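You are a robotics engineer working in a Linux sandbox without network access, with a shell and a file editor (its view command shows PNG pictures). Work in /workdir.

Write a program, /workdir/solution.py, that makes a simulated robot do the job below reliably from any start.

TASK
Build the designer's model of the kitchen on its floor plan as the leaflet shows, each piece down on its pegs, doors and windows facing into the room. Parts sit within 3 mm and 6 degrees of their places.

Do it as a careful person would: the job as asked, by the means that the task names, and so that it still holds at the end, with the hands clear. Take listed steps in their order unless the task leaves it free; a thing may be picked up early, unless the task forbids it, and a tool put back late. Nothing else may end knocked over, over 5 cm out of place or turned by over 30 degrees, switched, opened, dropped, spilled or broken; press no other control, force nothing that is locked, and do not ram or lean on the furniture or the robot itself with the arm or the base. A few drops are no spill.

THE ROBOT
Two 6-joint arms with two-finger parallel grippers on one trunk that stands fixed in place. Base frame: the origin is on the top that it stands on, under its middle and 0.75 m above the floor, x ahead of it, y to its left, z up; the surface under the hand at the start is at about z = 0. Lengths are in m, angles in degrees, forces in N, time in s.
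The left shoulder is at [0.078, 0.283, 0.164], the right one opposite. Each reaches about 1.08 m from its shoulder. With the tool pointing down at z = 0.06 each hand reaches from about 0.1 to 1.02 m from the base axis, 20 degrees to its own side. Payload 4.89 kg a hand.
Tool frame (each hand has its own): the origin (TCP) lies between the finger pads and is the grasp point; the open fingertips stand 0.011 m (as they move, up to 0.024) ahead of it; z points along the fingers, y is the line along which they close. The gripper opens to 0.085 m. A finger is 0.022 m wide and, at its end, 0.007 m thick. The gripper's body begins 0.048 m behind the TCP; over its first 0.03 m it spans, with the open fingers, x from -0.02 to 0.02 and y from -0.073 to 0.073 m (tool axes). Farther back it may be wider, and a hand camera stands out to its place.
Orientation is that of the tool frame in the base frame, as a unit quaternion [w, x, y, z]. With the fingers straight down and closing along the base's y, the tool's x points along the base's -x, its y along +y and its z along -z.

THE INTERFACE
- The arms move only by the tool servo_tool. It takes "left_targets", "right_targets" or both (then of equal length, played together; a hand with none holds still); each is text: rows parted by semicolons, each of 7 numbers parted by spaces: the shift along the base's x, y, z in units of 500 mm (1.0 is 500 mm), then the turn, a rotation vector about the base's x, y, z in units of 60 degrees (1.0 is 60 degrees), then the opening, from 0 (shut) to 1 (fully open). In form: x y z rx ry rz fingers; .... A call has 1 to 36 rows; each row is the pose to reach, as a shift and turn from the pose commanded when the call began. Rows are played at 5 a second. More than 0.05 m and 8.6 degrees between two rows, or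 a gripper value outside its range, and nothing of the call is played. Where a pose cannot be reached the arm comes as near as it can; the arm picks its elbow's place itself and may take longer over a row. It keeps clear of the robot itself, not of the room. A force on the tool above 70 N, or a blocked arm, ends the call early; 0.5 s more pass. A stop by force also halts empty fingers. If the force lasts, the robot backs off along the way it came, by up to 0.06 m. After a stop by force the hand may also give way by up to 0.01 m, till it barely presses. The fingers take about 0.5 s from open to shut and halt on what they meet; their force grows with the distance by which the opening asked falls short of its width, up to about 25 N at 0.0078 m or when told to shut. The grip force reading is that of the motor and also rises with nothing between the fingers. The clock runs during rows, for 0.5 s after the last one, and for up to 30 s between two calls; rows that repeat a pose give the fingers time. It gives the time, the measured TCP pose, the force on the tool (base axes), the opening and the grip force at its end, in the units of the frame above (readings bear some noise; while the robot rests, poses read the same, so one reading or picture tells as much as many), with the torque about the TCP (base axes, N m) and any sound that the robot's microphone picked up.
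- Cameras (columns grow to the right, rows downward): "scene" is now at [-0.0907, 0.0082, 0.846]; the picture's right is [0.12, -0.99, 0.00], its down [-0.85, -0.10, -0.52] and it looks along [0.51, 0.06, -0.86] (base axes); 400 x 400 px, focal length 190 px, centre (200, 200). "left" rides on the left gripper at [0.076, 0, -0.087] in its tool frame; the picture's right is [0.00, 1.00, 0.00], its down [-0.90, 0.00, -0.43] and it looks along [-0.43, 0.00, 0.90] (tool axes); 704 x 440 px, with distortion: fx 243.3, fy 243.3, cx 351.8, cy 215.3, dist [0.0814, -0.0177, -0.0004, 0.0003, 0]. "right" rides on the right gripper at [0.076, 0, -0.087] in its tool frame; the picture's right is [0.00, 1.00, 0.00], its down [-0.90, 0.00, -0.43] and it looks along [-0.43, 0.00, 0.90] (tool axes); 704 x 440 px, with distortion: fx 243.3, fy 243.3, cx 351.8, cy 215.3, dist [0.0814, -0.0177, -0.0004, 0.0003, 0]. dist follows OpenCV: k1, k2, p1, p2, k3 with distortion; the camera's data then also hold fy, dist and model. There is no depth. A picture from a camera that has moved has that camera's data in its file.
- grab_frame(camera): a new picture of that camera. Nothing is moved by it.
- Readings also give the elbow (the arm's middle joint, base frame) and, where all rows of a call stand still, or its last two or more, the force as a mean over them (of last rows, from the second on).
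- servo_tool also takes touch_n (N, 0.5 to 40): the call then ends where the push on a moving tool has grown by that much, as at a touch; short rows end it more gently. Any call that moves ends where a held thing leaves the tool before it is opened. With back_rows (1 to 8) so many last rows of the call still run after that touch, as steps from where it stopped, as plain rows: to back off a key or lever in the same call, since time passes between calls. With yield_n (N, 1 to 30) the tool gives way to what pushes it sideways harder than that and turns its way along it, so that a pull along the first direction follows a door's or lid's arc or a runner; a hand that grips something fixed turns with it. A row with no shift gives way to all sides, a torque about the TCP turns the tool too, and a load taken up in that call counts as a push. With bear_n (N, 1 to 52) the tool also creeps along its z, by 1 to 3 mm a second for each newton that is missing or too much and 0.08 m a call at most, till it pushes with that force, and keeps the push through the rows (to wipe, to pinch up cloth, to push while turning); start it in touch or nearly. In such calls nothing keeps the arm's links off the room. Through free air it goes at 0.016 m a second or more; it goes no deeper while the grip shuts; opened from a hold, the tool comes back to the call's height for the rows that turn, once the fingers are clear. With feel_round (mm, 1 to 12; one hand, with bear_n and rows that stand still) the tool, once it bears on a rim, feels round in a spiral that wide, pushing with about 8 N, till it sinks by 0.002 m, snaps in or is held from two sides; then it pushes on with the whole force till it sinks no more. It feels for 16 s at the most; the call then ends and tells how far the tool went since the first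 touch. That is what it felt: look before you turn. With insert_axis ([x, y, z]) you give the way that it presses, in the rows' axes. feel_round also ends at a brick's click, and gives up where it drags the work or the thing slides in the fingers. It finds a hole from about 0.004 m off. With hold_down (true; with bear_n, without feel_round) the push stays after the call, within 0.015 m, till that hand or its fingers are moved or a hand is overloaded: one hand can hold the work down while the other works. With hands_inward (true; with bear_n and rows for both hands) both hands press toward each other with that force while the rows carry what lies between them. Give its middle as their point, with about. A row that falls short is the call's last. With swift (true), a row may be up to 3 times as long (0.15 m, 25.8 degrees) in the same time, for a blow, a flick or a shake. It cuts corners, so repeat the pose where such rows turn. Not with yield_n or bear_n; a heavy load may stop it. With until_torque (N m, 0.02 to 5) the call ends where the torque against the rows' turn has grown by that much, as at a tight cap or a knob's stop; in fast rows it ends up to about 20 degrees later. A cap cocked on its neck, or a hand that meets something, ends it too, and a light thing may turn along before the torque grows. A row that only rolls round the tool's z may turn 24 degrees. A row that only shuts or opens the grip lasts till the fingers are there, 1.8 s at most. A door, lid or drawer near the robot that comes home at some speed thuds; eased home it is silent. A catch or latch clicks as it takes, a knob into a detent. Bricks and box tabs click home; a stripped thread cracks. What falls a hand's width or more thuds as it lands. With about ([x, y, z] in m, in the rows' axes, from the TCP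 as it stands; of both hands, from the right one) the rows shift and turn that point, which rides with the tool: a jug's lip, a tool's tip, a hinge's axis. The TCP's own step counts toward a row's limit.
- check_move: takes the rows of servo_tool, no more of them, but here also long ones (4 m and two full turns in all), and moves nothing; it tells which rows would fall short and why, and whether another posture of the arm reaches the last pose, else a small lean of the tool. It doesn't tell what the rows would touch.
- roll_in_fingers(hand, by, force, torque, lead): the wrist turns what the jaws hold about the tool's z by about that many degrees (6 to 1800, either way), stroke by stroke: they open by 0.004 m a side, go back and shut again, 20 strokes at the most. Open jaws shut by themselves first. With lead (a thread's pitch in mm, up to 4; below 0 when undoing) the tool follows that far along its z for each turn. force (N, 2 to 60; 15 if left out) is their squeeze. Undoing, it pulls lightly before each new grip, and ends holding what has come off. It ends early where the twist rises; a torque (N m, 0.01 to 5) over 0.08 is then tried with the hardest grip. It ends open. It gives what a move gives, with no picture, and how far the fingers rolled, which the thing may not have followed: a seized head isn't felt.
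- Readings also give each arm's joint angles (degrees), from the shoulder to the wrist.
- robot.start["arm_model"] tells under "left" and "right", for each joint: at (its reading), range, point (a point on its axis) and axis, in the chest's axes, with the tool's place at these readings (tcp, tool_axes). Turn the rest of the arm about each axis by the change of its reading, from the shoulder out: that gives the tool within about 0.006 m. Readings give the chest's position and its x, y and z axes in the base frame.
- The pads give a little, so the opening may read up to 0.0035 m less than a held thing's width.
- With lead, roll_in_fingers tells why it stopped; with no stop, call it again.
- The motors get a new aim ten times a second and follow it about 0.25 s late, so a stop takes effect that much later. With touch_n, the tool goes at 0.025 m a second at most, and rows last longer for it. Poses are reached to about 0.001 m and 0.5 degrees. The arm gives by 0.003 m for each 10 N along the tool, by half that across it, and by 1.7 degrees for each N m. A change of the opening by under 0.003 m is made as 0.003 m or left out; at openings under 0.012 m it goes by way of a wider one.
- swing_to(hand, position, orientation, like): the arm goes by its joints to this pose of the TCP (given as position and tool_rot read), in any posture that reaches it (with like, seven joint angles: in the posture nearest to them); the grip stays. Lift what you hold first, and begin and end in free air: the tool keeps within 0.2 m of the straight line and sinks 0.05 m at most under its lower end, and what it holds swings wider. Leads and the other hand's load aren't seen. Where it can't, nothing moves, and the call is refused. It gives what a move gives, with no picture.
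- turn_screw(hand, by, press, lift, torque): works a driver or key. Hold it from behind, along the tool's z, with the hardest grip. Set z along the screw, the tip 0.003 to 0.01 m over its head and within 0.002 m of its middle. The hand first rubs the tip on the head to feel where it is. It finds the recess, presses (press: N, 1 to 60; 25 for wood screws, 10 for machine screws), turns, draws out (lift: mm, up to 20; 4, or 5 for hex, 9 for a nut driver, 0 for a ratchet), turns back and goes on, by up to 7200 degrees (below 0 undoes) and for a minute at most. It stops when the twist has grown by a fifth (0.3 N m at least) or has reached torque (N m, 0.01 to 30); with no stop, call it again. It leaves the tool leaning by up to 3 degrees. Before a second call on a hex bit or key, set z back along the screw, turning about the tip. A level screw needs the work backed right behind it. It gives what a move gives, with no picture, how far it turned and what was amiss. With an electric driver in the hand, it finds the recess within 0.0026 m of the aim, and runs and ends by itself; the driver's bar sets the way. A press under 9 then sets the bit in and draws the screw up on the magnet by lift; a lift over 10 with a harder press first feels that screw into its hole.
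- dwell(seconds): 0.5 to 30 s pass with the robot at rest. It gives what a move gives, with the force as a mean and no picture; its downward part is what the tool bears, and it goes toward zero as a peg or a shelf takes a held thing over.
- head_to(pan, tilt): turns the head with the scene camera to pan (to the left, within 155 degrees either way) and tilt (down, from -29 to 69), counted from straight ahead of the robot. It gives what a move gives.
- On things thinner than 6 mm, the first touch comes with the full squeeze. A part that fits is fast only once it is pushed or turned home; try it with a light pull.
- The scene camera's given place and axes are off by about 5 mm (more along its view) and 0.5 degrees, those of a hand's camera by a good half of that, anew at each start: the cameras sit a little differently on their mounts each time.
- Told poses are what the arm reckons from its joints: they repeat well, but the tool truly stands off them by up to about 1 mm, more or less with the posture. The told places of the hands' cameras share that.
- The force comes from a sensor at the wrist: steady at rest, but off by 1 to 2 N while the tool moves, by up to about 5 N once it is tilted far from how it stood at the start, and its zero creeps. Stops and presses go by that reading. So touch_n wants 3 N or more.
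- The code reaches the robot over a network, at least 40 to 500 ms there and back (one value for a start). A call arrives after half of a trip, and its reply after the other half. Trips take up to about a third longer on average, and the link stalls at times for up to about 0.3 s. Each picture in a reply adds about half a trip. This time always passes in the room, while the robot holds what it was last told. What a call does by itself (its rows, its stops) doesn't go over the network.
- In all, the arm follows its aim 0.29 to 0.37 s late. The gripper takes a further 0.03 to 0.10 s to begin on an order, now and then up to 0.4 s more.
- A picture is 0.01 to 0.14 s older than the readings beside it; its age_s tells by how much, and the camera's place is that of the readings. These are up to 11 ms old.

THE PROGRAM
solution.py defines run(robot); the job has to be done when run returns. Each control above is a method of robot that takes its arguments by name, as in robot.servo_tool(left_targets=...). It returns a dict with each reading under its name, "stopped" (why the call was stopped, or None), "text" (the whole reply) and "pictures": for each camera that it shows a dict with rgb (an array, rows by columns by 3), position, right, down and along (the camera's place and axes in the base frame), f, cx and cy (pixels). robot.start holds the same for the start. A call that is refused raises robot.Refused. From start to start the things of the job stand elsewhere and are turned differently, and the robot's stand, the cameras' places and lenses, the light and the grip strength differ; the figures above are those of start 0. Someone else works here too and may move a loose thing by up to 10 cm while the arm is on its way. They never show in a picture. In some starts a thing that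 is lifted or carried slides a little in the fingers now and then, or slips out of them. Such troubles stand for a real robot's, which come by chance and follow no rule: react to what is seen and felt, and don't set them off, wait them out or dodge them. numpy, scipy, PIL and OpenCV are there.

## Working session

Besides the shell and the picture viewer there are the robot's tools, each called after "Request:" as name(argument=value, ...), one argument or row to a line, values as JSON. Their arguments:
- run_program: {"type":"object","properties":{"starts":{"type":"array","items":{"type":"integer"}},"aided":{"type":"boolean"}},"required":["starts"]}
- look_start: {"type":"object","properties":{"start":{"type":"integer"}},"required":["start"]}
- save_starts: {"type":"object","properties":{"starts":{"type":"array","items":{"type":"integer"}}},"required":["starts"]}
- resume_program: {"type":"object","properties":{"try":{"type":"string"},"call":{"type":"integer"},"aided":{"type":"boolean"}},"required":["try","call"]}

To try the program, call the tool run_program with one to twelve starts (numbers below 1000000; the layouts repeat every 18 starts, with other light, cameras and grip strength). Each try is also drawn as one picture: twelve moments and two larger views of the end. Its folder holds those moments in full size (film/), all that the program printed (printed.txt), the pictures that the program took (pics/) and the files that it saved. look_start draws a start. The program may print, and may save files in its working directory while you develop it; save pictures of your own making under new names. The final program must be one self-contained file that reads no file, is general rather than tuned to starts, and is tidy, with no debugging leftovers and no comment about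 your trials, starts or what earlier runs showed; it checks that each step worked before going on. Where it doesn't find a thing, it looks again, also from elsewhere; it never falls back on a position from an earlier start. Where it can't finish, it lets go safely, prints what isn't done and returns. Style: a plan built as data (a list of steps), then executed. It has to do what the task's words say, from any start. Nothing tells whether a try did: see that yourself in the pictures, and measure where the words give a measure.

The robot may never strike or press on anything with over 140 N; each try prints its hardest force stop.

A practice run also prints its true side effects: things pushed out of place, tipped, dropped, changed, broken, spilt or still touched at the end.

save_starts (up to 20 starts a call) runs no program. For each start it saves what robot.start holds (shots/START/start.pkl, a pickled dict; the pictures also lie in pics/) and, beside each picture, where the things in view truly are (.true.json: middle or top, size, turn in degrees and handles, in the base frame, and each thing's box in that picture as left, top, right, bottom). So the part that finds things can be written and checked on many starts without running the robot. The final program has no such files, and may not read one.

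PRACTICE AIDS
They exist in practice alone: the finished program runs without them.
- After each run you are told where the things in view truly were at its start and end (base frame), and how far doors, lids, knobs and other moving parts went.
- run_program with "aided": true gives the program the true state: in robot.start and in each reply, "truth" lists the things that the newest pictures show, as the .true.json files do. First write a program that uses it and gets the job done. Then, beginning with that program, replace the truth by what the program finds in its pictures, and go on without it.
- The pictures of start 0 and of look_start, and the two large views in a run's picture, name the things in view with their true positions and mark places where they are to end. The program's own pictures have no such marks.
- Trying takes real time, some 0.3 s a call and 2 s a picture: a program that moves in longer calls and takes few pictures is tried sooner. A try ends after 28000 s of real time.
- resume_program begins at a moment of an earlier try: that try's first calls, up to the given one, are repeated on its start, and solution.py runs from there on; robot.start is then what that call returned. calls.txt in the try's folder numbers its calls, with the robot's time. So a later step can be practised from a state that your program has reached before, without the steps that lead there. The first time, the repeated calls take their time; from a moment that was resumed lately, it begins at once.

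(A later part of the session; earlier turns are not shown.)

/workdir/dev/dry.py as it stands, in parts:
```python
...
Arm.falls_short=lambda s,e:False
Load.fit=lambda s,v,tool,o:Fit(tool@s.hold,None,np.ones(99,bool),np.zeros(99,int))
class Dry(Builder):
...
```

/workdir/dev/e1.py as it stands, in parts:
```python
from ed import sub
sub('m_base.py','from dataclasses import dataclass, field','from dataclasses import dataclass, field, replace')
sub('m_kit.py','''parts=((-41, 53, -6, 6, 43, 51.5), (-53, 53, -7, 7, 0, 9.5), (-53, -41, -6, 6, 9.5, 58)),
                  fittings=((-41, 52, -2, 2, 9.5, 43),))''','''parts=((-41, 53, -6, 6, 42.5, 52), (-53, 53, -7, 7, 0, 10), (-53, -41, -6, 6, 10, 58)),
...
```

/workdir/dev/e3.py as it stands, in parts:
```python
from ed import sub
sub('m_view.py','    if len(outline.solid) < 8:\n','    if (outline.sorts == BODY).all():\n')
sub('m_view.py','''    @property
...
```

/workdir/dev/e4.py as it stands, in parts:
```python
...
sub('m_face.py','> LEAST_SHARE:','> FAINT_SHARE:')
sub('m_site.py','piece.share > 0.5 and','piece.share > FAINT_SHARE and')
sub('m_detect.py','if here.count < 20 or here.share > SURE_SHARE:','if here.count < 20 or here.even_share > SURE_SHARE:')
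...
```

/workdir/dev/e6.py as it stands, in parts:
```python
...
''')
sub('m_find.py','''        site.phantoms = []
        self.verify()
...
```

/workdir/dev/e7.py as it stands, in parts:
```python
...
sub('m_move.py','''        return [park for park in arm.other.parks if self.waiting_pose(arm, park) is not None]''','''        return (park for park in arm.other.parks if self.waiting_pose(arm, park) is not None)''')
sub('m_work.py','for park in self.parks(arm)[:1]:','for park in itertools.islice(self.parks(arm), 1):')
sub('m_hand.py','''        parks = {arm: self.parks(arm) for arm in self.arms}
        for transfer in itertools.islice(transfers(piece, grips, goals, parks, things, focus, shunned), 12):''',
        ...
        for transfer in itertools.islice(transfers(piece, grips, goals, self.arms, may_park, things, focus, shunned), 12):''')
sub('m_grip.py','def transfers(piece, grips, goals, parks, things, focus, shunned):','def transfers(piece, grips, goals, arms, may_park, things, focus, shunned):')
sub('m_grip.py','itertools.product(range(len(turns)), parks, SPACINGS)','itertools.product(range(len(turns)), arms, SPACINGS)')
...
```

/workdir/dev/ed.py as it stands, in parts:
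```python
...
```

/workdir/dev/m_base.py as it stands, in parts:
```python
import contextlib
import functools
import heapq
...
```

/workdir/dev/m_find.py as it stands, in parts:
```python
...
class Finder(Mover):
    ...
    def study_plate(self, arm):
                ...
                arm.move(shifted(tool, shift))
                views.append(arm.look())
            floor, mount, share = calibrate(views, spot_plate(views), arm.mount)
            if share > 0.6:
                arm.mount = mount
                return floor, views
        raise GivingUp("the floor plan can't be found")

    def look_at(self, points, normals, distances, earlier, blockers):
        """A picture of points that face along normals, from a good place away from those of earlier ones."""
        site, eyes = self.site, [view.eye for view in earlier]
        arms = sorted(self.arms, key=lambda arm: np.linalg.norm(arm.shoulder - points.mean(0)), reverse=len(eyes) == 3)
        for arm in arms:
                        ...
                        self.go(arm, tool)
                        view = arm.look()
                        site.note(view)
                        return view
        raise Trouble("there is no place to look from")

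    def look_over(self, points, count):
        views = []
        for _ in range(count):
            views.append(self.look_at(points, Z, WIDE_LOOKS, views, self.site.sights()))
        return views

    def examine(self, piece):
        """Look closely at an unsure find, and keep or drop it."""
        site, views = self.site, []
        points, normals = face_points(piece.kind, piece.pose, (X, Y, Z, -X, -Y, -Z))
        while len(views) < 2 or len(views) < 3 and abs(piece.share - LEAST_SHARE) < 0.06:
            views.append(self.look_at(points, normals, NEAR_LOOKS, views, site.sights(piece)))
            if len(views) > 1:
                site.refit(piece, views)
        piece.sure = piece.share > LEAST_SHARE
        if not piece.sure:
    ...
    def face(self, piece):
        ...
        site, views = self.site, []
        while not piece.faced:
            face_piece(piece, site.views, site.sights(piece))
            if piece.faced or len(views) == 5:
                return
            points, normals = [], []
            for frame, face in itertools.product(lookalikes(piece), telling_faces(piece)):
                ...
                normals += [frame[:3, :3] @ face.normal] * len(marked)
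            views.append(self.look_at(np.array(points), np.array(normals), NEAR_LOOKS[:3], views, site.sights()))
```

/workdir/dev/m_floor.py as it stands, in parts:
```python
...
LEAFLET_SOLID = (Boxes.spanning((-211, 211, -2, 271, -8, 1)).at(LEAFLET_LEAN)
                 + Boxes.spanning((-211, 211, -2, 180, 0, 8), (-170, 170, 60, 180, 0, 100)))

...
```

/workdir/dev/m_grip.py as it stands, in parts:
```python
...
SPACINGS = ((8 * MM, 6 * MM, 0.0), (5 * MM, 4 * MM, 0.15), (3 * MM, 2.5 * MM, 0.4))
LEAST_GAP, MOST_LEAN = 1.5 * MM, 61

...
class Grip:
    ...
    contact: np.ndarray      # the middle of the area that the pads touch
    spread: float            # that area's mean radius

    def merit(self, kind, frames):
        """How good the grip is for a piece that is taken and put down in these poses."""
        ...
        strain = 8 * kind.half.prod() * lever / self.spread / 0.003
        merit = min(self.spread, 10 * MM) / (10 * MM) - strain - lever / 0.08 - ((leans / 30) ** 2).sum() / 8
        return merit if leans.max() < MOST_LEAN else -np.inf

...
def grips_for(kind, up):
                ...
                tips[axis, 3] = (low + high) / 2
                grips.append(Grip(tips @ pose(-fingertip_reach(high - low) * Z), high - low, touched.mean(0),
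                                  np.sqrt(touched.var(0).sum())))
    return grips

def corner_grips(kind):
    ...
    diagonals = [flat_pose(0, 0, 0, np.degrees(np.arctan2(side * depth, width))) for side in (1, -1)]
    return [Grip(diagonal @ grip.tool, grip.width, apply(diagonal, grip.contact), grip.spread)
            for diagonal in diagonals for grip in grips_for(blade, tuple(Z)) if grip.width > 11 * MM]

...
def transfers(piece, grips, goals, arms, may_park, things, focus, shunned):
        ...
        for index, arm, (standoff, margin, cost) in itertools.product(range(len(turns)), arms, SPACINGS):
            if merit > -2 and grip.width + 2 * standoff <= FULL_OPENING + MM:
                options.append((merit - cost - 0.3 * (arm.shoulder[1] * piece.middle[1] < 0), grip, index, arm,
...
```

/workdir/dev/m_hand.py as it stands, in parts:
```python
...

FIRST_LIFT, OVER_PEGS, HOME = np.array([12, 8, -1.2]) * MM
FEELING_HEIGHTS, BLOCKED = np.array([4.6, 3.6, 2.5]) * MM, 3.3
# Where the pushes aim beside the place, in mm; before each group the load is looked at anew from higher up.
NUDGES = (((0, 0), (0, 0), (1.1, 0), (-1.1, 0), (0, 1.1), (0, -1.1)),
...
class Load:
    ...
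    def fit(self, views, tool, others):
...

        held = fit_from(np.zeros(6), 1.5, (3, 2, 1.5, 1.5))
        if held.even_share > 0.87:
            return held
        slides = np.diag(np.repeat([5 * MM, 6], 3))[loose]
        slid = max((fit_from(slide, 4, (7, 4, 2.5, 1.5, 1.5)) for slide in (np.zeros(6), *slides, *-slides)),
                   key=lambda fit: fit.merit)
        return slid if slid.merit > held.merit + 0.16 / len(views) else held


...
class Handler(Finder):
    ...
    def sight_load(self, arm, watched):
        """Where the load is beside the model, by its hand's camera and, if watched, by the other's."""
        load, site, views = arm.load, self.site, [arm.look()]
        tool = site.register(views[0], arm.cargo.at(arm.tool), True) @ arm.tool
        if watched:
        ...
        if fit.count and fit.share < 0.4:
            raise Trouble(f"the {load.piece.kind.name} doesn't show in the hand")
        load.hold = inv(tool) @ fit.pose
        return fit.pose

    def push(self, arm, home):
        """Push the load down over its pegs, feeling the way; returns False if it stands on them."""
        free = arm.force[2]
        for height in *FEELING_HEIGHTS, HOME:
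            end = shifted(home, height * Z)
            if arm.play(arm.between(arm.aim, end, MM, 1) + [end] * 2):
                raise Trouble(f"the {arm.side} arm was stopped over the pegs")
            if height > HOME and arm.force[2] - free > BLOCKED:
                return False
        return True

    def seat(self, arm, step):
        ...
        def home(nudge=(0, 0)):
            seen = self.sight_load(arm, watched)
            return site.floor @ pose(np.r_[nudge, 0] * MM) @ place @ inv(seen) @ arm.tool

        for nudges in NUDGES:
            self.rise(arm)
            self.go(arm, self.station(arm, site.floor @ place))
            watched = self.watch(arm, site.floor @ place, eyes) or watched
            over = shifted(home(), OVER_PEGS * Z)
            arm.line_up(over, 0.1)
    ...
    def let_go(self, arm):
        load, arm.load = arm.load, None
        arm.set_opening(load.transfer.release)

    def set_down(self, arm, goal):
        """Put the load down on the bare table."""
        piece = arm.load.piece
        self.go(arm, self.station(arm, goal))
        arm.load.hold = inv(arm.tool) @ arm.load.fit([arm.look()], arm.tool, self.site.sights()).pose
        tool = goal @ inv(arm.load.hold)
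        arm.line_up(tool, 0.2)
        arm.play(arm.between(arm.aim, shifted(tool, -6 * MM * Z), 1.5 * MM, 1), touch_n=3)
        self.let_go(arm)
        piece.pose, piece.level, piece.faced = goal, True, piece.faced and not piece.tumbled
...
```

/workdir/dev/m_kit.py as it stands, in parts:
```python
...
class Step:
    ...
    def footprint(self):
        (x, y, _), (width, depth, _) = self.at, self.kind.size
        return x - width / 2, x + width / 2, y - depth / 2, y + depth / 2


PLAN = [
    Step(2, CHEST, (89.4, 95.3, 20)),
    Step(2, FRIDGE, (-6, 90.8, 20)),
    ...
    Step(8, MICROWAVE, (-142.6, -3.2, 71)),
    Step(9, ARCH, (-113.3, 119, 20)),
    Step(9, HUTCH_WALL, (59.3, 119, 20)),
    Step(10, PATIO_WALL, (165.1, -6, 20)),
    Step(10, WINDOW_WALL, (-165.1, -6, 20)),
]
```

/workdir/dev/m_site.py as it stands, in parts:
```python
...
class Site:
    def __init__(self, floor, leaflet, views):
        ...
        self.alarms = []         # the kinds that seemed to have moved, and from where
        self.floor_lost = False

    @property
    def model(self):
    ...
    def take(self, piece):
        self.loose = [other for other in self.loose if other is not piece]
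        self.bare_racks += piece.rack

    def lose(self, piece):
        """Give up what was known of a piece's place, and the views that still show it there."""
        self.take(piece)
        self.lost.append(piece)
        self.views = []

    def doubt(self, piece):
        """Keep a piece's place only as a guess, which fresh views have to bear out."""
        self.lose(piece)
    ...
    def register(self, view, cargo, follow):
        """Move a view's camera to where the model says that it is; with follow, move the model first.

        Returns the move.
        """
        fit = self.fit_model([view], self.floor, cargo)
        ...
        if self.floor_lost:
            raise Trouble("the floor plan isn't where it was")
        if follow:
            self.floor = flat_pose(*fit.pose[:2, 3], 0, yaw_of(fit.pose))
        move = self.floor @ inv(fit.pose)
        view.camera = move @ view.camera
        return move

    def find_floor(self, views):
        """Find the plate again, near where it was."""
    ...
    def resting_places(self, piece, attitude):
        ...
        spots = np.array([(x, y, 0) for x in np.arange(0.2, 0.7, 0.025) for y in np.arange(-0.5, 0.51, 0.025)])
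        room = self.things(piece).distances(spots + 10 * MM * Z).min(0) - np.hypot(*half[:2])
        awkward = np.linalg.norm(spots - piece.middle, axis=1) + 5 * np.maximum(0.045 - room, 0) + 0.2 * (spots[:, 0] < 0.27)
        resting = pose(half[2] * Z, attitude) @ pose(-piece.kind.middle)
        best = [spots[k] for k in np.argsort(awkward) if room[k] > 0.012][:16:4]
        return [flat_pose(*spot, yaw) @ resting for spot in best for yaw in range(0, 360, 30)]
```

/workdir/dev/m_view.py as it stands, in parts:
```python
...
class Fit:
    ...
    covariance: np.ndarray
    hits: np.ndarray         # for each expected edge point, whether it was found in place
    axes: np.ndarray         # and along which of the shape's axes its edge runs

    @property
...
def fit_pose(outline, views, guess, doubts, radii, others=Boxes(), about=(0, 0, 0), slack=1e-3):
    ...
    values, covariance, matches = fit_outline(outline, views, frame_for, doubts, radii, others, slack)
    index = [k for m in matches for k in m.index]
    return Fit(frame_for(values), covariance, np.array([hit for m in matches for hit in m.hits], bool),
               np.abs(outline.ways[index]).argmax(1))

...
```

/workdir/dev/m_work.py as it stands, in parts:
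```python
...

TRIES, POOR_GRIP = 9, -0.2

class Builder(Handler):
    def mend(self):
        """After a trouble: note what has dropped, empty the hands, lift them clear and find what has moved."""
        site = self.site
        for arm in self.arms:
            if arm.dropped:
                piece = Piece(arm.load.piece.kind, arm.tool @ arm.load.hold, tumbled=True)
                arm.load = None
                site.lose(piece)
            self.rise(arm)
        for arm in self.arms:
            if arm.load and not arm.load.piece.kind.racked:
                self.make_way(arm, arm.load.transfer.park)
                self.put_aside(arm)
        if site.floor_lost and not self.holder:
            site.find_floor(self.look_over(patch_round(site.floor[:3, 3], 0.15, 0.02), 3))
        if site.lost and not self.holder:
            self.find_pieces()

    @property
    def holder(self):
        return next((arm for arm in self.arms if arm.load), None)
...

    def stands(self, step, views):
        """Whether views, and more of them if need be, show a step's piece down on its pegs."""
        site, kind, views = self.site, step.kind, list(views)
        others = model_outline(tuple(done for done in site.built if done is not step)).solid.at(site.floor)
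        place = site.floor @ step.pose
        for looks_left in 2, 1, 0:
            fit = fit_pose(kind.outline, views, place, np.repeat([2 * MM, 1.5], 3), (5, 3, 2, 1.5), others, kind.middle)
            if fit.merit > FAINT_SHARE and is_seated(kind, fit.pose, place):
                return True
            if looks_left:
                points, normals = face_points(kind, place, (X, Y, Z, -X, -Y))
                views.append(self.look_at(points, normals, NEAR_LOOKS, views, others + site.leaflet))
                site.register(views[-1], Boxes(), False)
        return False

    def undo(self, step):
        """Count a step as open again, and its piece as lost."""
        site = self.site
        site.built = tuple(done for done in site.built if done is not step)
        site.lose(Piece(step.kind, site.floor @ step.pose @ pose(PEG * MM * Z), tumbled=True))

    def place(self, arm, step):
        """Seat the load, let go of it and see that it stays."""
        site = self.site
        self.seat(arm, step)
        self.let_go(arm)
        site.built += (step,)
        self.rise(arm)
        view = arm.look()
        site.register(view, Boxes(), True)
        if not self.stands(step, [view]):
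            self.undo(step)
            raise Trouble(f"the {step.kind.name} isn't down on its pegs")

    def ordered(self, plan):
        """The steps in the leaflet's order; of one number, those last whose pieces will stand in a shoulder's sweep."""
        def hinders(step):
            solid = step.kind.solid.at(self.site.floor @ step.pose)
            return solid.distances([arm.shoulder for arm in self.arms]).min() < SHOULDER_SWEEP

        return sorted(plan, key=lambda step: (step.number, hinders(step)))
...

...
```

```bash
cd /workdir/dev; python - <<'E'
from ed import sub
sub('m_view.py','''    hits: np.ndarray         # for each expected edge point, whether it was found in place
    axes: np.ndarray         # and along which of the shape's axes its edge runs
''','''    index: np.ndarray        # the outline's samples that should show,
    hits: np.ndarray         # whether each was found in place,
    axes: np.ndarray         # and along which of the shape's axes its edge runs
''')
sub('m_view.py','''    index = [k for m in matches for k in m.index]
    return Fit(frame_for(values), covariance, np.array([hit for m in matches for hit in m.hits], bool),
''','''    index = np.array([k for m in matches for k in m.index], int)
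    return Fit(frame_for(values), covariance, index, np.array([hit for m in matches for hit in m.hits], bool),
''')
sub('dry.py','Fit(tool@s.hold,None,np.ones(99,bool)','Fit(tool@s.hold,None,np.zeros(99,int),np.ones(99,bool)')
E
cd /workdir; cat > dev/t82.py <<'E'
from rp import *
out=[]
for name in sys.argv[1:]:
    R=Run(name)
    for e in R.events('sight_load','stands'):
        d=e[1]
        if d['t']>2000: break
        b=R.restore(e,False); site=b.site; h=b.holder
        pics=[d['pic']-1] if e[0]=='stands' else [d['pic']]+[d['pic']+1]*bool(e[2][1])
        for i in pics:
            v=R.view(i); fit=site.fit_model([v],site.floor,h.cargo.at(h.tool) if h else Boxes())
            ends=np.cumsum([len(st.kind.outline.points) for st in site.built]); n0=len(site.model.points)-(ends[-1] if len(ends) else 0)
            owner=np.searchsorted(ends,fit.index-n0,side='right'); owner[fit.index<n0]=-1
            for k,st in enumerate(site.built):
                m=owner==k
                if m.any(): out.append((name,d['t'],i,e[0],st.kind.name,int(m.sum()),fit.hits[m].mean(),np.linalg.norm(v.eye-apply(site.floor@st.pose,st.kind.middle)),fit.share))
pickle.dump(out,open('/tmp/own.pkl','wb'))
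E
time python dev/t82.py 018_start6 018_start12 018_start3 018_start0; python - <<'E'
import pickle,numpy as np
o=pickle.load(open('/tmp/own.pkl','rb')); print(len(o))
for lo,hi in (5,12),(12,20),(20,40),(40,1000):
    s=np.array([x[6] for x in o if lo<=x[5]<hi]); print(lo,hi,len(s),np.histogram(s,np.linspace(0,1,11))[0])
for x in o:
    if x[5]>=15 and x[6]<0.45: print(x[0][4:],int(x[1]),x[2],x[3][:5],x[4],x[5],'%.2f d%.2f all%.2f'%x[6:])
E
```

```text
3483
5 12 232 [  8   5   3   1  18  10  12   8  23 144]
12 20 267 [  2   4  10   8   7   8  14  29  51 134]
20 40 626 [  7   4  18  11  17   9  23  53 118 366]
40 1000 2261 [   2    5    4   23   41   52   92  259  471 1312]
start6 582 79 sight drawer chest 32 0.44 d0.20 all0.92
start6 923 138 sight crown molding 17 0.24 d0.12 all0.94
start6 928 140 sight crown molding 17 0.24 d0.12 all0.95
start6 935 142 sight crown molding 17 0.24 d0.12 all0.95
start6 948 146 sight crown molding 17 0.24 d0.12 all0.94
start6 1370 195 stand fridge 23 0.22 d0.21 all0.94
start6 1614 224 sight knee wall 37 0.32 d0.32 all0.93
start6 1628 228 stand knee wall 42 0.43 d0.33 all0.89
start6 1697 233 sight fridge 68 0.43 d0.24 all0.83
start6 1715 238 sight crown molding 27 0.44 d0.27 all0.84
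start6 1720 239 stand fridge cupboard 26 0.42 d0.22 all0.85
start12 299 41 sight drawer chest 46 0.43 d0.17 all0.91
start12 1188 165 stand fridge 22 0.18 d0.21 all0.95
start12 1225 168 sight island base 18 0.11 d0.14 all0.82
start12 1228 169 sight island base 17 0.24 d0.14 all0.83
start12 1236 170 sight island base 17 0.18 d0.13 all0.81
start12 1553 200 sight fridge cupboard 24 0.38 d0.16 all0.89
start12 1563 202 sight fridge cupboard 19 0.16 d0.16 all0.87
start12 1632 209 sight crown molding 54 0.22 d0.26 all0.85
start12 1661 210 sight crown molding 68 0.44 d0.13 all0.78
start12 1667 212 sight crown molding 71 0.44 d0.13 all0.79
start12 1680 216 stand crown molding 117 0.42 d0.15 all0.77
start12 1752 221 sight arch 34 0.32 d0.15 all0.84
start12 1760 223 sight arch 31 0.29 d0.15 all0.87
start12 1769 225 sight arch 25 0.32 d0.14 all0.84
start12 1773 227 stand patio door wall 35 0.37 d0.38 all0.86
start3 509 58 sight beadboard niche 66 0.32 d0.16 all0.89
start3 513 60 sight beadboard niche 63 0.25 d0.15 all0.89
start3 525 62 sight beadboard niche 61 0.30 d0.14 all0.89
start3 530 64 stand beadboard niche 73 0.34 d0.19 all0.92
start3 770 88 sight pantry 21 0.29 d0.16 all0.92
start3 775 90 sight pantry 30 0.40 d0.15 all0.87
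start3 1206 138 sight island base 114 0.17 d0.21 all0.66
start3 1219 140 sight island base 111 0.14 d0.20 all0.65
start3 1219 141 sight crown molding 29 0.38 d0.08 all0.81
start3 1224 142 stand island base 111 0.13 d0.23 all0.70
start3 1499 161 sight pantry 18 0.39 d0.23 all0.79
start3 1499 161 sight island base 94 0.41 d0.22 all0.79
start3 1506 162 sight fridge 32 0.31 d0.16 all0.90
start3 1506 163 sight pantry 18 0.33 d0.23 all0.63
start3 1506 163 sight knee wall 114 0.43 d0.14 all0.63
start3 1506 163 sight balustrade 102 0.06 d0.09 all0.63
start3 1514 165 sight knee wall 114 0.38 d0.14 all0.63
start3 1514 165 sight island base 94 0.38 d0.22 all0.63
start3 1514 165 sight balustrade 111 0.39 d0.09 all0.63
start3 1520 166 sight fridge 32 0.44 d0.16 all0.91
start3 1520 167 sight pantry 18 0.44 d0.23 all0.78
start3 1520 167 sight island base 92 0.21 d0.22 all0.78
start3 1528 169 sight knee wall 114 0.39 d0.14 all0.63
start3 1528 169 sight island base 96 0.30 d0.22 all0.63
start3 1528 169 sight balustrade 111 0.43 d0.09 all0.63
start3 1535 171 sight pantry 17 0.41 d0.23 all0.64
start3 1535 171 sight knee wall 114 0.45 d0.14 all0.64
start3 1535 171 sight island base 94 0.37 d0.22 all0.64
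start3 1535 171 sight balustrade 113 0.44 d0.09 all0.64
start3 1559 173 sight island base 144 0.15 d0.27 all0.75
start3 1580 174 sight fridge 35 0.43 d0.16 all0.90
start3 1585 176 sight fridge 31 0.42 d0.15 all0.92
start3 1591 178 sight fridge 31 0.42 d0.15 all0.93
start3 1599 180 sight fridge 27 0.30 d0.15 all0.92
start3 1599 181 sight island base 107 0.40 d0.33 all0.85
start3 1606 182 sight fridge 31 0.39 d0.15 all0.93
start3 1606 183 sight island base 136 0.32 d0.33 all0.82
start3 1614 184 sight fridge 33 0.42 d0.15 all0.92
start3 1614 185 sight island base 130 0.36 d0.33 all0.83
start3 1718 191 sight fridge 32 0.09 d0.16 all0.89
start3 1718 192 sight island base 117 0.44 d0.22 all0.80
start3 1723 193 sight fridge 24 0.25 d0.16 all0.90
start3 1723 194 sight pantry 18 0.44 d0.23 all0.81
start3 1730 195 sight fridge 25 0.20 d0.16 all0.91
start3 1730 196 sight pantry 18 0.33 d0.23 all0.80
start3 1737 197 sight fridge 25 0.20 d0.16 all0.91
start3 1737 198 sight knee wall 114 0.39 d0.14 all0.65
start3 1737 198 sight balustrade 102 0.41 d0.09 all0.65
start3 1744 199 sight fridge 25 0.24 d0.16 all0.93
start3 1744 200 sight knee wall 114 0.39 d0.14 all0.65
start3 1744 200 sight balustrade 102 0.43 d0.09 all0.65
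start3 1750 201 sight fridge 23 0.13 d0.16 all0.89
start3 1750 202 sight island base 112 0.41 d0.22 all0.80
start3 1757 203 sight fridge 26 0.27 d0.16 all0.91
start3 1783 205 sight fridge 29 0.03 d0.16 all0.91
start3 1783 206 sight island base 144 0.11 d0.27 all0.74
start3 1803 207 sight fridge 28 0.04 d0.16 all0.92
start3 1803 208 sight island base 145 0.36 d0.33 all0.81
start3 1905 214 sight fridge 31 0.03 d0.16 all0.89
start3 1905 215 sight knee wall 114 0.34 d0.14 all0.64
start3 1910 216 sight fridge 27 0.07 d0.16 all0.89
start3 1910 217 sight pantry 19 0.32 d0.23 all0.64
start3 1910 217 sight knee wall 114 0.33 d0.14 all0.64
start3 1917 218 sight fridge 27 0.15 d0.16 all0.89
start3 1917 219 sight pantry 19 0.42 d0.23 all0.65
start3 1917 219 sight knee wall 114 0.33 d0.14 all0.65
start3 1924 220 sight fridge 26 0.08 d0.16 all0.89
start3 1924 221 sight pantry 19 0.37 d0.23 all0.64
start3 1924 221 sight knee wall 114 0.34 d0.14 all0.64
start3 1924 221 sight island base 94 0.43 d0.22 all0.64
start3 1932 222 sight fridge 24 0.21 d0.16 all0.89
start3 1932 223 sight pantry 20 0.20 d0.23 all0.66
start3 1932 223 sight knee wall 114 0.32 d0.14 all0.66
start3 1939 224 sight fridge 23 0.17 d0.16 all0.90
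start3 1939 225 sight pantry 20 0.30 d0.23 all0.61
start3 1939 225 sight knee wall 114 0.34 d0.14 all0.61
start3 1939 225 sight island base 96 0.34 d0.22 all0.61
start3 1939 225 sight balustrade 97 0.42 d0.09 all0.61
start3 1946 226 sight fridge 26 0.27 d0.16 all0.91
start3 1946 227 sight knee wall 114 0.36 d0.14 all0.65
start3 1946 227 sight island base 93 0.41 d0.22 all0.65
start3 1970 228 sight fridge 28 0.25 d0.16 all0.92
start3 1970 229 sight island base 143 0.09 d0.27 all0.75
start3 1991 230 sight fridge 28 0.07 d0.16 all0.92
start3 1991 231 sight island base 145 0.32 d0.33 all0.79
start0 418 48 sight fridge 31 0.42 d0.13 all0.93
start0 423 50 sight fridge 29 0.45 d0.12 all0.93
start0 645 78 sight fridge cupboard 31 0.35 d0.10 all0.92
start0 645 79 sight fridge cupboard 111 0.39 d0.14 all0.85
start0 656 80 sight fridge cupboard 29 0.21 d0.09 all0.90
start0 661 82 stand fridge cupboard 38 0.26 d0.14 all0.89
start0 806 94 sight pantry 17 0.29 d0.18 all0.95
start0 1290 151 sight balustrade 39 0.31 d0.12 all0.79
start0 1295 153 sight balustrade 39 0.38 d0.12 all0.79
start0 1306 155 sight balustrade 39 0.21 d0.12 all0.76
start0 1312 156 stand fridge 23 0.26 d0.21 all0.90
real	2m15.407s
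user	3m45.612s
sys	0m10.901s
```

```bash
cd /workdir/dev; mkdir -p old/v018; cp m_*.py x_log.py dry.py old/v018/; python - <<'E'
from ed import sub
# leaflet stand
sub('m_floor.py','''(-211, 211, -2, 180, 0, 8), (-170, 170, 60, 180, 0, 100)))''','''(-211, 211, -2, 180, 0, 8), (-211, 211, 60, 180, 0, 100), (-211, 211, 110, 180, 100, 240)))''')
# grips
sub('m_grip.py','''    spread: float            # that area's mean radius
''','''    spread: float            # that area's mean radius
    shallow: float           # how much less of a slide it would stand than the deepest grip
''')
sub('m_grip.py','''        merit = min(self.spread, 10 * MM) / (10 * MM) - strain - lever / 0.08 - ((leans / 30) ** 2).sum() / 8
''','''        merit = 1 - self.shallow - strain - min(lever, 0.03) / 0.04 - ((leans / 30) ** 2).sum() / 8
''')
sub('m_grip.py','''                grips.append(Grip(tips @ pose(-fingertip_reach(high - low) * Z), high - low, touched.mean(0),
                                  np.sqrt(touched.var(0).sum())))
''','''                shallow = 2 * (np.exp(-depth / USUAL_SLIDE) - np.exp((LEAST_GAP - height) / USUAL_SLIDE))
                grips.append(Grip(tips @ pose(-fingertip_reach(high - low) * Z), high - low, touched.mean(0),
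                                  np.sqrt(touched.var(0).sum()), shallow))
''')
sub('m_grip.py','LEAST_GAP, MOST_LEAN = 1.5 * MM, 61','LEAST_GAP, USUAL_SLIDE, MOST_LEAN = 1.5 * MM, 7 * MM, 61')
sub('m_grip.py','''    return [Grip(diagonal @ grip.tool, grip.width, apply(diagonal, grip.contact), grip.spread)
''','''    return [replace(grip, tool=diagonal @ grip.tool, contact=apply(diagonal, grip.contact))
''')
sub('m_grip.py','if merit > -2 and','if merit > -2.5 and')
sub('m_kit.py','''    Step(9, ARCH, (-113.3, 119, 20)),
    Step(9, HUTCH_WALL, (59.3, 119, 20)),
''','''    Step(9, HUTCH_WALL, (59.3, 119, 20)),
    Step(9, ARCH, (-113.3, 119, 20)),
''')
sub('m_kit.py','''        return x - width / 2, x + width / 2, y - depth / 2, y + depth / 2
''','''        return x - width / 2, x + width / 2, y - depth / 2, y + depth / 2

    def rests_on(self, other):
        return other.at[2] < self.at[2] and self.kind.blocks.at(self.pose).gap(other.kind.solid.at(other.pose)) < -MM
''')
# site
sub('m_site.py','''        self.floor_lost = False

''','''        self.suspects = set()    # the built steps whose pieces may have left their places
        self.floor_lost = False

''')
sub('m_site.py','''        self.bare_racks += piece.rack

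    def lose(self, piece):
        """Give up what was known of a piece's place, and the views that still show it there."""
        self.take(piece)
        self.lost.append(piece)
        self.views = []
''','''        self.bare_racks += piece.rack
        for view in self.views:
            view.free &= view.uncovered([piece.solid])

    def lose(self, piece):
        """Give up what was known of a piece's place, and the views that still show it there."""
        self.views = []
        self.take(piece)
        self.lost.append(piece)
''')
sub('m_site.py','''        """Move a view's camera to where the model says that it is; with follow, move the model first.

        Returns the move.
        """''','''        """Move a view's camera to where the model says that it is; with follow, move the model first.

        Returns the move, and suspects the built pieces whose edges don't show.
        """''')
sub('m_site.py','''            raise Trouble("the floor plan isn't where it was")
''','''            raise Trouble("the floor plan isn't where it was")
        end = len(self.model.points)
        for step in reversed(self.built):
            start = end - len(step.kind.outline.points)
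            hits, end = fit.hits[(start <= fit.index) & (fit.index < end)], start
            if len(hits) >= 40 and hits.mean() < 0.25:
                self.suspects.add(step)
''')
sub('m_site.py','''        room = self.things(piece).distances(spots + 10 * MM * Z).min(0) - np.hypot(*half[:2])
''','''        things = self.things(piece)
        room = things.distances(spots + 10 * MM * Z).min(0) - np.hypot(*half[:2])
''')
sub('m_site.py','''        best = [spots[k] for k in np.argsort(awkward) if room[k] > 0.012][:16:4]
        return [flat_pose(*spot, yaw) @ resting for spot in best for yaw in range(0, 360, 30)]
''','''        places = [flat_pose(*spot, yaw) @ resting for spot in spots[np.argsort(awkward)[:24:4]] for yaw in range(0, 360, 30)]
        return [place for place in places if piece.kind.solid.at(place).gap(things) > 0.012]
''')
# looking
sub('m_find.py','''    def look_at(self, points, normals, distances, earlier, blockers):
        """A picture of points that face along normals, from a good place away from those of earlier ones."""
        site, eyes = self.site, [view.eye for view in earlier]
''','''    def look_at(self, points, normals, distances, views, blockers):
        """Add to some views one of points that face along normals, from a good new place; returns whether there is one."""
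        site, eyes = self.site, [view.eye for view in views]
''')
sub('m_find.py','''                        view = arm.look()
                        site.note(view)
                        return view
        raise Trouble("there is no place to look from")

    def look_over(self, points, count):
        views = []
        for _ in range(count):
            views.append(self.look_at(points, Z, WIDE_LOOKS, views, self.site.sights()))
        return views
''','''                        views.append(arm.look())
                        site.note(views[-1])
                        return True
        return False

    def look_over_plate(self):
        site, views = self.site, []
        for _ in range(3):
            self.look_at(patch_round(site.floor[:3, 3], 0.13, 0.05), Z, WIDE_LOOKS, views, site.sights())
        return views
''')
sub('m_find.py','''        while len(views) < 2 or len(views) < 3 and abs(piece.share - LEAST_SHARE) < 0.06:
            views.append(self.look_at(points, normals, NEAR_LOOKS, views, site.sights(piece)))
            if len(views) > 1:
                site.refit(piece, views)
''','''        for count in 1, 2, 3:
            self.look_at(points, normals, NEAR_LOOKS, views, site.sights(piece))
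            if count > 1:
                site.refit(piece, views or site.views)
                if abs(piece.share - LEAST_SHARE) > 0.06:
                    break
''')
sub('m_find.py','''        site, views = self.site, []
        while site.missing() and len(views) < 4:
            for _ in range(2):
                views.append(self.look_at(patch_round(spot, 0.09, 0.03), Z, WIDE_LOOKS, views, site.sights()))
            site.detect(span_round(spot, 0.22), True)
            self.verify()
''','''        site, points, views = self.site, patch_round(spot, 0.09, 0.03), []
        while site.missing() and len(views) < 4 and self.look_at(points, Z, WIDE_LOOKS, views, site.sights()):
            if len(views) % 2 == 0:
                site.detect(span_round(spot, 0.22), True)
                self.verify()
''')
sub('m_find.py','''        while not piece.faced:
            face_piece(piece, site.views, site.sights(piece))
            if piece.faced or len(views) == 5:
                return
''','''        while not piece.faced:
            face_piece(piece, site.views, site.sights(piece))
''')
sub('m_find.py','''            views.append(self.look_at(np.array(points), np.array(normals), NEAR_LOOKS[:3], views, site.sights()))
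''','''            if piece.faced or len(views) == 5 or not self.look_at(np.array(points), np.array(normals), NEAR_LOOKS[:3],
                                                                  views, site.sights()):
                return
''')
E
cd /workdir; cat > dev/t83.py <<'E'
from rp import *
import dv
for name in sys.argv[1:]:
    R=Run(name); last=None; out=[]
    for e in R.events('sight_load'):
        d=e[1]
        if d['t']>1900: break
        for a in d['arms'].values():
            if a['load']: a['load']['grip'].setdefault('shallow',0)
        b=R.restore(e,False); site=b.site; h=b.holder; k=h.load.piece.kind
        if last==d['step'] or len(k.free_turns)>1: continue
        last=d['step']
        vs=[R.view(i) for i in [d['pic']]+[d['pic']+1]*bool(e[2][1])]
        tool=site.register(vs[0],h.cargo.at(h.tool),True)@h.tool
        for v in vs[1:]: site.register(v,h.cargo.at(h.tool),False)
        p=Piece(k,h.load.fit(vs,tool,site.sights()).pose); others=site.sights(); sc=[]
        for view in vs:
            fits=[fit_pose(k.outline,[view],f,(MM,MM,MM,.1,.1,.5),(2,1.5),others) for f in lookalikes(p)]
            s=[sum(face.evidence(fit.pose,view,others) for face in telling_faces(p))+2*fit.share*(k.lopsided and bool(k.parts)) for fit in fits]
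            sc.append(s[0]-s[1])
        out.append('%s %.2f %.2f'%(k.name[:8],sc[0],sc[-1]))
    print(name,' | '.join(out))
E
time python dev/t83.py 018_start6 018_start12 018_start3 018_start0 018_start1 018_start7
```

```text
018_start6 drawer c 0.00 0.63 | fridge 0.53 0.00 | beadboar 0.00 -0.66 | fridge c 0.53 0.01 | pantry 0.00 0.61 | china cu 0.00 0.43 | pantry 0.00 0.57 | island b 0.00 0.56 | sink uni 0.00 0.57 | balustra 0.09 0.34 | sink cou 1.03 0.24 | microwav 0.00 0.00 | patio do 0.00 0.62 | window w 0.00 0.65
018_start12 drawer c 0.00 0.63 | fridge 0.00 0.38 | beadboar 0.00 0.48 | fridge c 0.00 0.00 | pantry 0.00 0.61 | china cu 0.00 0.52 | pantry 0.00 0.59 | island b 0.00 0.57 | sink uni 0.00 0.60 | balustra 0.17 0.37 | sink cou 0.72 0.13 | microwav 0.00 0.00 | patio do 0.00 0.64 | window w 0.00 0.61
018_start3 drawer c 0.00 0.63 | fridge 0.49 0.00 | beadboar 0.00 0.52 | fridge c 0.00 0.00 | pantry 0.00 0.61 | china cu 0.00 0.49 | pantry 0.00 0.61 | island b 0.00 0.58 | sink uni 0.00 0.61 | balustra 0.87 0.34
018_start0 drawer c 0.00 0.63 | fridge 0.51 0.00 | beadboar 0.00 0.53 | fridge c 0.51 0.04 | pantry 0.00 0.65 | china cu 0.00 0.46 | pantry 0.00 0.59 | island b 0.00 0.49 | sink uni 0.00 0.61 | balustra 0.01 0.47 | sink cou 0.98 0.33 | microwav 0.62 -0.00
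018_start1 drawer c 0.00 0.64 | fridge 0.00 0.41 | beadboar 0.00 0.47 | fridge c 0.49 0.01 | pantry 0.00 0.64 | china cu 0.00 0.45 | pantry 0.00 0.63 | island b 0.00 0.53 | sink uni 0.00 0.58
018_start7 drawer c 0.00 0.62 | fridge 0.53 0.00 | beadboar 0.00 0.46 | fridge c 0.00 0.00
real	0m36.775s
user	0m52.604s
sys	0m2.247s
```

```bash
cd /workdir; for r in 018_start6 018_start12; do tail -14 runs/$r/printed.txt | grep stands | cut -c1-120; done; grep -h "stands" runs/01[78]*/printed.txt | awk '{for(i=1;i<=NF;i++) if($i ~ /^[0-9.]+\/[0-9.]+\/[0-9]+$/){split($i,a,"/"); if (a[2]*a[3]/(a[3]+12)<0.68) print}}' | cut -c1-130 | head -30
```

```text
 1806   stands window wall True 1.00/1.00/144 [0.0,-0.3,-1.6][-0.3,-0.0,-0.1] looks 0 true None
 1842   stands fridge cupboard True 0.94/0.94/158 [0.0,-0.7,-0.1][-0.8,-0.1,0.2] looks 0 true [-0.2,-0.1,0.0] 1
 1842   stands china cupboard True 0.88/0.88/84 [-0.6,-0.2,0.4][0.2,-0.0,0.5] looks 0 true [-0.9,0.6,0.5] -0
 1842   stands crown molding True 0.87/0.81/247 [-0.1,-0.5,0.5][1.1,0.1,-0.2] looks 0 true [-0.4,-0.6,0.0] 180
 1842   stands balustrade True 0.85/0.87/436 [0.0,-0.1,-0.2][-0.1,-0.2,-0.3] looks 0 true None
 1842   stands island top True 0.94/0.92/463 [-0.1,-0.4,0.1][0.0,0.3,0.0] looks 0 true [-0.5,-0.5,0.0] -0
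 1842   stands pedal bin True 0.96/0.96/97 [-0.1,-0.5,0.1][-0.1,0.5,0.0] looks 0 true [-1.2,-0.1,0.5] 145
 1842   stands microwave True 0.91/0.92/104 [-0.3,0.4,-0.1][-0.6,0.1,0.1] looks 0 true [0.6,0.2,0.5] 1
 1842   stands arch True 0.94/0.88/241 [-0.1,-0.5,-2.0][-1.1,0.0,0.1] looks 0 true None
 1842   stands hutch wall True 0.97/0.97/221 [0.1,-0.9,-0.4][-0.5,0.2,0.2] looks 0 true [-0.4,-0.6,-0.0] -179
 1842   stands patio door wall True 1.00/1.00/271 [-1.0,0.3,0.1][0.4,0.5,0.3] looks 0 true None
 1842   stands window wall True 0.99/0.97/335 [-0.2,-0.1,-0.1][0.0,0.1,-0.0] looks 0 true None
 1773   stands window wall True 0.99/0.99/158 [-0.0,0.0,0.1][0.1,-0.0,0.0] looks 0 true None
 1810   stands fridge cupboard True 0.96/0.95/239 [0.0,-0.4,-0.2][-0.7,-0.0,-0.2] looks 0 true [-0.8,0.5,0.0] 0
 1810   stands china cupboard True 0.96/0.97/75 [-0.3,-0.8,0.3][-0.4,-0.5,-0.1] looks 0 true [-0.5,0.6,0.5] 0
 1810   stands crown molding True 0.85/0.87/218 [0.0,-0.4,-0.2][1.3,0.0,0.2] looks 0 true [-0.0,-0.3,0.0] 0
 1810   stands balustrade True 0.78/0.85/445 [-0.4,0.1,0.0][-0.1,-0.1,0.3] looks 0 true None
 1810   stands island top True 0.97/0.96/434 [-0.1,0.0,-0.4][0.0,-0.2,0.2] looks 0 true [-0.1,-0.2,0.0] 0
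 1810   stands pedal bin True 1.00/1.00/49 [0.0,-0.2,-0.3][-0.3,-0.0,0.0] looks 0 true [-1.0,-0.4,0.5] 113
 1810   stands microwave True 0.90/0.90/78 [-0.3,0.2,-0.1][-0.4,-0.0,-0.1] looks 0 true [0.0,0.6,0.5] 0
 1810   stands arch True 0.93/0.93/276 [-0.1,0.5,-0.1][-0.2,-0.1,0.1] looks 0 true None
 1810   stands hutch wall True 0.97/0.97/294 [0.2,-0.8,-0.2][-0.5,0.1,0.1] looks 0 true [0.2,-0.0,-0.0] -180
 1810   stands patio door wall True 1.00/1.00/220 [-0.7,-0.5,0.0][0.0,0.3,-0.0] looks 0 true None
 1810   stands window wall True 0.98/0.97/197 [0.1,-0.3,-0.1][-0.1,-0.2,0.3] looks 0 true None
 3151   stands crown molding True 0.70/0.71/211 [-0.3,-0.1,0.6][0.1,0.7,-0.2] looks 0 true [-0.2,-0.3,0.0] -180
  679   stands crown molding True 0.69/0.72/116 [-0.9,0.3,1.6][0.1,-0.3,0.2] looks 0 true [0.8,-0.4,0.0] 1
 2452   stands microwave False 0.38/0.36/177 [-1.3,-0.1,-2.0][0.1,-0.2,-0.2] looks 2 true [-0.9,-23.3,2.5] 0
 2452   stands arch True 0.44/0.44/372 [-0.8,0.8,0.4][0.8,0.6,0.7] looks 0 true None
 2477   stands hutch wall True 0.43/0.41/719 [-0.2,0.1,-0.2][0.8,0.5,-0.1] looks 2 true [11.8,-1.1,-0.0] 0
 1157   stands balustrade True 0.71/0.69/100 [-0.4,0.2,-0.1][0.1,0.4,0.2] looks 0 true None
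  951   stands crown molding False 0.32/0.28/423 [0.1,-0.5,0.1][0.6,0.4,-0.2] looks 2 true [-76.5,-47.0,-125.0] 172
 1218   stands crown molding False 0.37/0.33/405 [1.1,-0.1,-0.4][-0.5,-0.7,-0.7] looks 2 true [-82.4,-60.1,-125.0] 146
 1480   stands crown molding False 0.36/0.32/423 [1.0,-0.9,0.3][0.0,0.1,-0.6] looks 2 true [-49.5,-82.3,-125.0] -176
  472   stands pantry True 0.86/0.86/35 [-0.0,-0.0,-0.3][-0.1,0.0,0.0] looks 0 true [-0.1,1.0,0.5] 0
 1241   stands pedal bin True 0.82/0.81/33 [-0.0,0.0,-0.1][0.1,-0.0,-0.0] looks 0 true [-0.8,-0.5,0.5] 113
  619   stands pantry True 0.76/0.76/42 [0.4,0.4,0.6][-0.5,-0.3,0.0] looks 0 true [-0.4,0.0,0.5] -0
 1225   stands balustrade True 0.74/0.72/94 [0.2,-0.2,-0.6][0.0,0.1,-0.2] looks 0 true None
 2484   stands island top False 0.45/0.46/494 [1.3,0.0,-0.2][0.1,-0.1,-0.5] looks 2 true [-0.5,46.6,-43.0] 180
```

```bash
cd /workdir/dev; python - <<'E'
from ed import sub
sub('m_base.py','import contextlib\n','import collections\nimport contextlib\n')
sub('m_hand.py','''FIRST_LIFT, OVER_PEGS, HOME = np.array([12, 8, -1.2]) * MM
FEELING_HEIGHTS, BLOCKED = np.array([4.6, 3.6, 2.5]) * MM, 3.3
''','''FIRST_LIFT, OVER_PEGS, MOST_TIP = 12 * MM, 8 * MM, 12
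# The heights over its place at which a load must meet less than one force, and by which it must meet the other.
FREE_HEIGHTS, BLOCKED = np.array([4.6, 3.6, 2.5]) * MM, 3.3
HOME_HEIGHTS, BORNE = np.array([-1.2, -2.4, -3.6]) * MM, 1.6
''')
sub('m_hand.py','''        held = fit_from(np.zeros(6), 1.5, (3, 2, 1.5, 1.5))
        if held.even_share > 0.87:
            return held
        slides = np.diag(np.repeat([5 * MM, 6], 3))[loose]
        slid = max((fit_from(slide, 4, (7, 4, 2.5, 1.5, 1.5)) for slide in (np.zeros(6), *slides, *-slides)),
                   key=lambda fit: fit.merit)
        return slid if slid.merit > held.merit + 0.16 / len(views) else held
''','''        best = fit_from(np.zeros(6), 1.5, (3, 2, 1.5, 1.5))
        slides = np.diag(np.repeat([5 * MM, 6], 3))[loose]
        swings = np.outer(range(-60, 61, 8), slides[-1] / 6)
        for good, starts in (0.87, (np.zeros(6), *slides, *-slides)), (0.6, (*swings, *2 * slides, *-2 * slides)):
            if best.even_share < good:
                slid = max((fit_from(start, 4, (7, 4, 2.5, 1.5, 1.5)) for start in starts), key=lambda fit: fit.merit)
                best = slid if slid.merit > best.merit + 0.16 / len(views) else best
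        return best

    def reverse(self):
        """Count the piece as held the other way round."""
        half_turn, grip = flat_pose(0, 0, 0, 180), self.transfer.grip
        self.transfer.grip = replace(grip, tool=half_turn @ grip.tool, contact=apply(half_turn, grip.contact))
        self.hold, self.piece.faced = self.hold @ half_turn, True
''')
sub('m_hand.py','''        load, site, views = arm.load, self.site, [arm.look()]
''','''        load, kind, site, views = arm.load, arm.load.piece.kind, self.site, [arm.look()]
''')
sub('m_hand.py','''            raise Trouble(f"the {load.piece.kind.name} doesn't show in the hand")
        load.hold = inv(tool) @ fit.pose
        return fit.pose
''','''            raise Trouble(f"the {kind.name} doesn't show in the hand")
        load.hold, shown = inv(tool) @ fit.pose, Piece(kind, fit.pose)
        if np.linalg.norm(rotvec_of(load.transfer.grip.tool @ load.hold)) > MOST_TIP:
            raise Trouble(f"the {kind.name} has tipped in the fingers")
        face_piece(shown, views, site.sights())
        if shown.faced and shown.pose[:3, 0] @ fit.pose[:3, 0] < 0:
            load.reverse()
            raise Trouble(f"the {kind.name} is held the wrong way round")
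        return fit.pose
''')
sub('m_hand.py','''        """Push the load down over its pegs, feeling the way; returns False if it stands on them."""
        free = arm.force[2]
        for height in *FEELING_HEIGHTS, HOME:
            end = shifted(home, height * Z)
            if arm.play(arm.between(arm.aim, end, MM, 1) + [end] * 2):
                raise Trouble(f"the {arm.side} arm was stopped over the pegs")
            if height > HOME and arm.force[2] - free > BLOCKED:
                return False
        return True
''','''        """Push the load down, feeling the way; returns whether it went over the pegs and is borne below them."""
        free = arm.force[2]

        def force_at(height):
            end = shifted(home, height * Z)
            if arm.play(arm.between(arm.aim, end, MM, 1) + [end] * 2):
                raise Trouble(f"the {arm.side} arm was stopped over the pegs")
            return arm.force[2] - free

        return (all(force_at(height) < BLOCKED for height in FREE_HEIGHTS)
                and any(force_at(height) > BORNE for height in HOME_HEIGHTS))
''')
sub('m_hand.py','''            seen = self.sight_load(arm, watched)
            return''','''            seen = self.sight_load(arm, watched)
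            if any(step.rests_on(suspect) for suspect in site.suspects):
                raise Trouble(f"what the {kind.name} goes on seems to have moved")
            return''')
sub('m_hand.py','''            self.go(arm, self.station(arm, site.floor @ place))
            watched = self.watch(arm, site.floor @ place, eyes) or watched
''','''            station = self.station(arm, site.floor @ place)
            self.go(arm, self.room(arm).above(station))
            watched = self.watch(arm, site.floor @ place, eyes) or watched
            if arm.aim[2, 3] > station[2, 3] + 0.02:
                self.sight_load(arm, watched)
                station = self.station(arm, site.floor @ place)
                arm.line_up(station, 0.2)
                arm.creep(station, 0.025)
''')
sub('m_hand.py','''        arm.set_opening(load.transfer.release)

    def set_down(self, arm, goal):
        """Put the load down on the bare table."""
        piece = arm.load.piece
        self.go(arm, self.station(arm, goal))
        arm.load.hold = inv(arm.tool) @ arm.load.fit([arm.look()], arm.tool, self.site.sights()).pose
''','''        arm.set_opening(load.transfer.release)

    def glance_at_load(self, arm):
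        arm.load.hold = inv(arm.tool) @ arm.load.fit([arm.look()], arm.tool, self.site.sights()).pose

    def set_down(self, arm, goal):
        """Put the load down on the bare table."""
        piece = arm.load.piece
        self.go(arm, self.station(arm, goal))
        self.glance_at_load(arm)
''')
s=open('m_work.py').read()
a=s.index('    def mend(self):'); b=s.index('    @property\n    def holder')
s=s[:a]+'''    def mend(self):
        """After a trouble: note what has dropped, empty the hands, lift them clear and find what has moved."""
        site = self.site
        for arm in self.arms:
            if arm.dropped:
                piece = Piece(arm.load.piece.kind, arm.tool @ arm.load.hold, tumbled=True)
                arm.load = None
                site.lose(piece)
            self.rise(arm)
        if self.holder:
            self.make_way(self.holder, self.holder.load.transfer.park)
            self.put_aside(self.holder)
        if site.floor_lost:
            site.find_floor(self.look_over_plate())
        self.check([])
        if site.lost:
            self.find_pieces()

'''+s[b:]
a=s.index('    def stands('); b=s.index('    def finish(')
s=s[:a]+'''    def stands(self, step, views):
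        """Whether a step's piece is down on its pegs, as far as views, and more of them if need be, can tell."""
        site, kind, views = self.site, step.kind, list(views)
        others = model_outline(tuple(done for done in site.built if done is not step)).solid.at(site.floor)
        place = site.floor @ step.pose
        points, normals = face_points(kind, place, (X, Y, Z, -X, -Y))
        for looks_left in 3, 2, 1, 0:
            fit = fit_pose(kind.outline, views, place, np.repeat([2 * MM, 1.5], 3), (5, 3, 2, 1.5), others, kind.middle)
            if fit.merit > FAINT_SHARE and is_seated(kind, fit.pose, place):
                return True
            if looks_left and self.look_at(points, normals, NEAR_LOOKS, views, others + site.leaflet):
                site.register(views[-1], Boxes(), False)
        return fit.count < 25

    def check(self, views):
        """Open the suspected steps again whose pieces have left their places; what bears a piece hasn't."""
        site = self.site
        for step in reversed(site.built):
            if step in site.suspects and not any(done.rests_on(step) for done in site.built) and not self.stands(step, views):
                print(f"The {step.kind.name} isn't down on its pegs.")
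                site.built = tuple(done for done in site.built if done is not step)
                site.lose(Piece(step.kind, site.floor @ step.pose @ pose(PEG * MM * Z), tumbled=True))
                views = []
        site.suspects = set()

    def place(self, arm, step):
        """Seat the load, let go of it and see that it stays."""
        site = self.site
        self.seat(arm, step)
        self.let_go(arm)
        site.built += (step,)
        site.suspects.add(step)
        self.shunned, self.restaged, arm.barred, arm.other.barred = [], [], [], []
        self.rise(arm)
        view = arm.look()
        site.register(view, Boxes(), True)
        self.check([view])

    def inspect(self):
        """Look the whole model over."""
        site, views = self.site, self.look_over_plate()
        for view in views:
            site.register(view, Boxes(), view is views[0])
        site.suspects = set(site.built)
        self.check(views)

    def ordered(self, plan):
        """The steps in the leaflet's order; of one number, those last whose pieces will stand in a shoulder's sweep."""
        def hinders(step):
            solid = step.kind.solid.at(self.site.floor @ step.pose)
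            return solid.distances([arm.shoulder for arm in self.arms]).min() < SHOULDER_SWEEP

        return sorted(plan, key=lambda step: (step.number, hinders(step)))

    def advance(self, steps):
        """Mend what is amiss, then work on the first open step; returns whether the whole model stands."""
        self.mend()
        step = next((step for step in steps if step not in self.site.built), None)
        if step is None:
            self.inspect()
            return len(self.site.built) == len(steps)
        self.fetch(step)
        if self.holder:
            self.place(self.holder, step)
        return False

    def carry_out(self, plan):
        steps, tries = self.ordered(plan), collections.Counter()
        while tries[len(self.site.built)] < TRIES:
            tries[len(self.site.built)] += 1
            try:
                if self.advance(steps):
                    return
            except (Trouble, self.robot.Refused) as trouble:
                print(f"Trouble: {trouble}.")
        raise GivingUp("the troubles can't be mended")

'''+s[b:]
s=s.replace('''        steps = builder.ordered(PLAN)
        for step in steps:
            builder.carry_out(step)
        builder.inspect()
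        for step in steps:
            builder.carry_out(step)
''','''        builder.carry_out(PLAN)
''')
s=s.replace('TRIES, POOR_GRIP = 9, -0.2','TRIES, POOR_GRIP = 10, 0.1')
open('m_work.py','w').write(s)
E
cat m_work.py | sed -n 28,60p; cat dryall.sh
```

```text
    @property
    def holder(self):
        return next((arm for arm in self.arms if arm.load), None)

    def fetch(self, step):
        """Take the piece for a step, or do the next thing that has to come before that."""
        site, kind = self.site, step.kind
        if kind not in [piece.kind for piece in site.loose] or not all(piece.sure for piece in site.loose):
            self.find_pieces()
        pieces = [piece for piece in site.loose if piece.kind is kind or site.on_plate(piece.middle)]
        if not any(piece.kind is kind for piece in pieces):
            raise Trouble(f"the {kind.name} can't be found")
        piece = min(pieces, key=lambda piece: (piece.kind is kind, np.linalg.norm(piece.middle - site.floor[:3, 3])))
        self.face(piece)
        transfer = None
        if piece.kind is kind and piece.up[2] > 0:
            goals = [site.floor @ step.pose @ flat_pose(0, 0, 0, yaw) for yaw in kind.free_turns]
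            transfer = self.plan(piece, grips_for(kind, tuple(Z)), goals, site.floor[:3, 3])
        if transfer and (kind.racked or piece in self.restaged
                         or piece.faced and transfer.grip.merit(kind, (piece.pose, transfer.goal)) > POOR_GRIP):
            self.pick(piece, transfer)
        elif self.restage(piece):
            self.restaged.append(piece)
        elif transfer:
            self.pick(piece, transfer)
        else:
            self.shunned = []
            site.doubt(piece)
            raise Trouble(f"the {piece.kind.name} can't be taken")

    def stands(self, step, views):
        """Whether a step's piece is down on its pegs, as far as views, and more of them if need be, can tell."""
cd /workdir
timeout 1500 python dev/dry.py 0 1 2 3 4 5 6 7 8 > /tmp/d0.txt 2>&1 &
timeout 1500 python dev/dry.py 9 10 11 12 13 14 15 16 17 > /tmp/d1.txt 2>&1; wait
cat /tmp/d0.txt /tmp/d1.txt | tr -s ' ' | cut -c1-150
```

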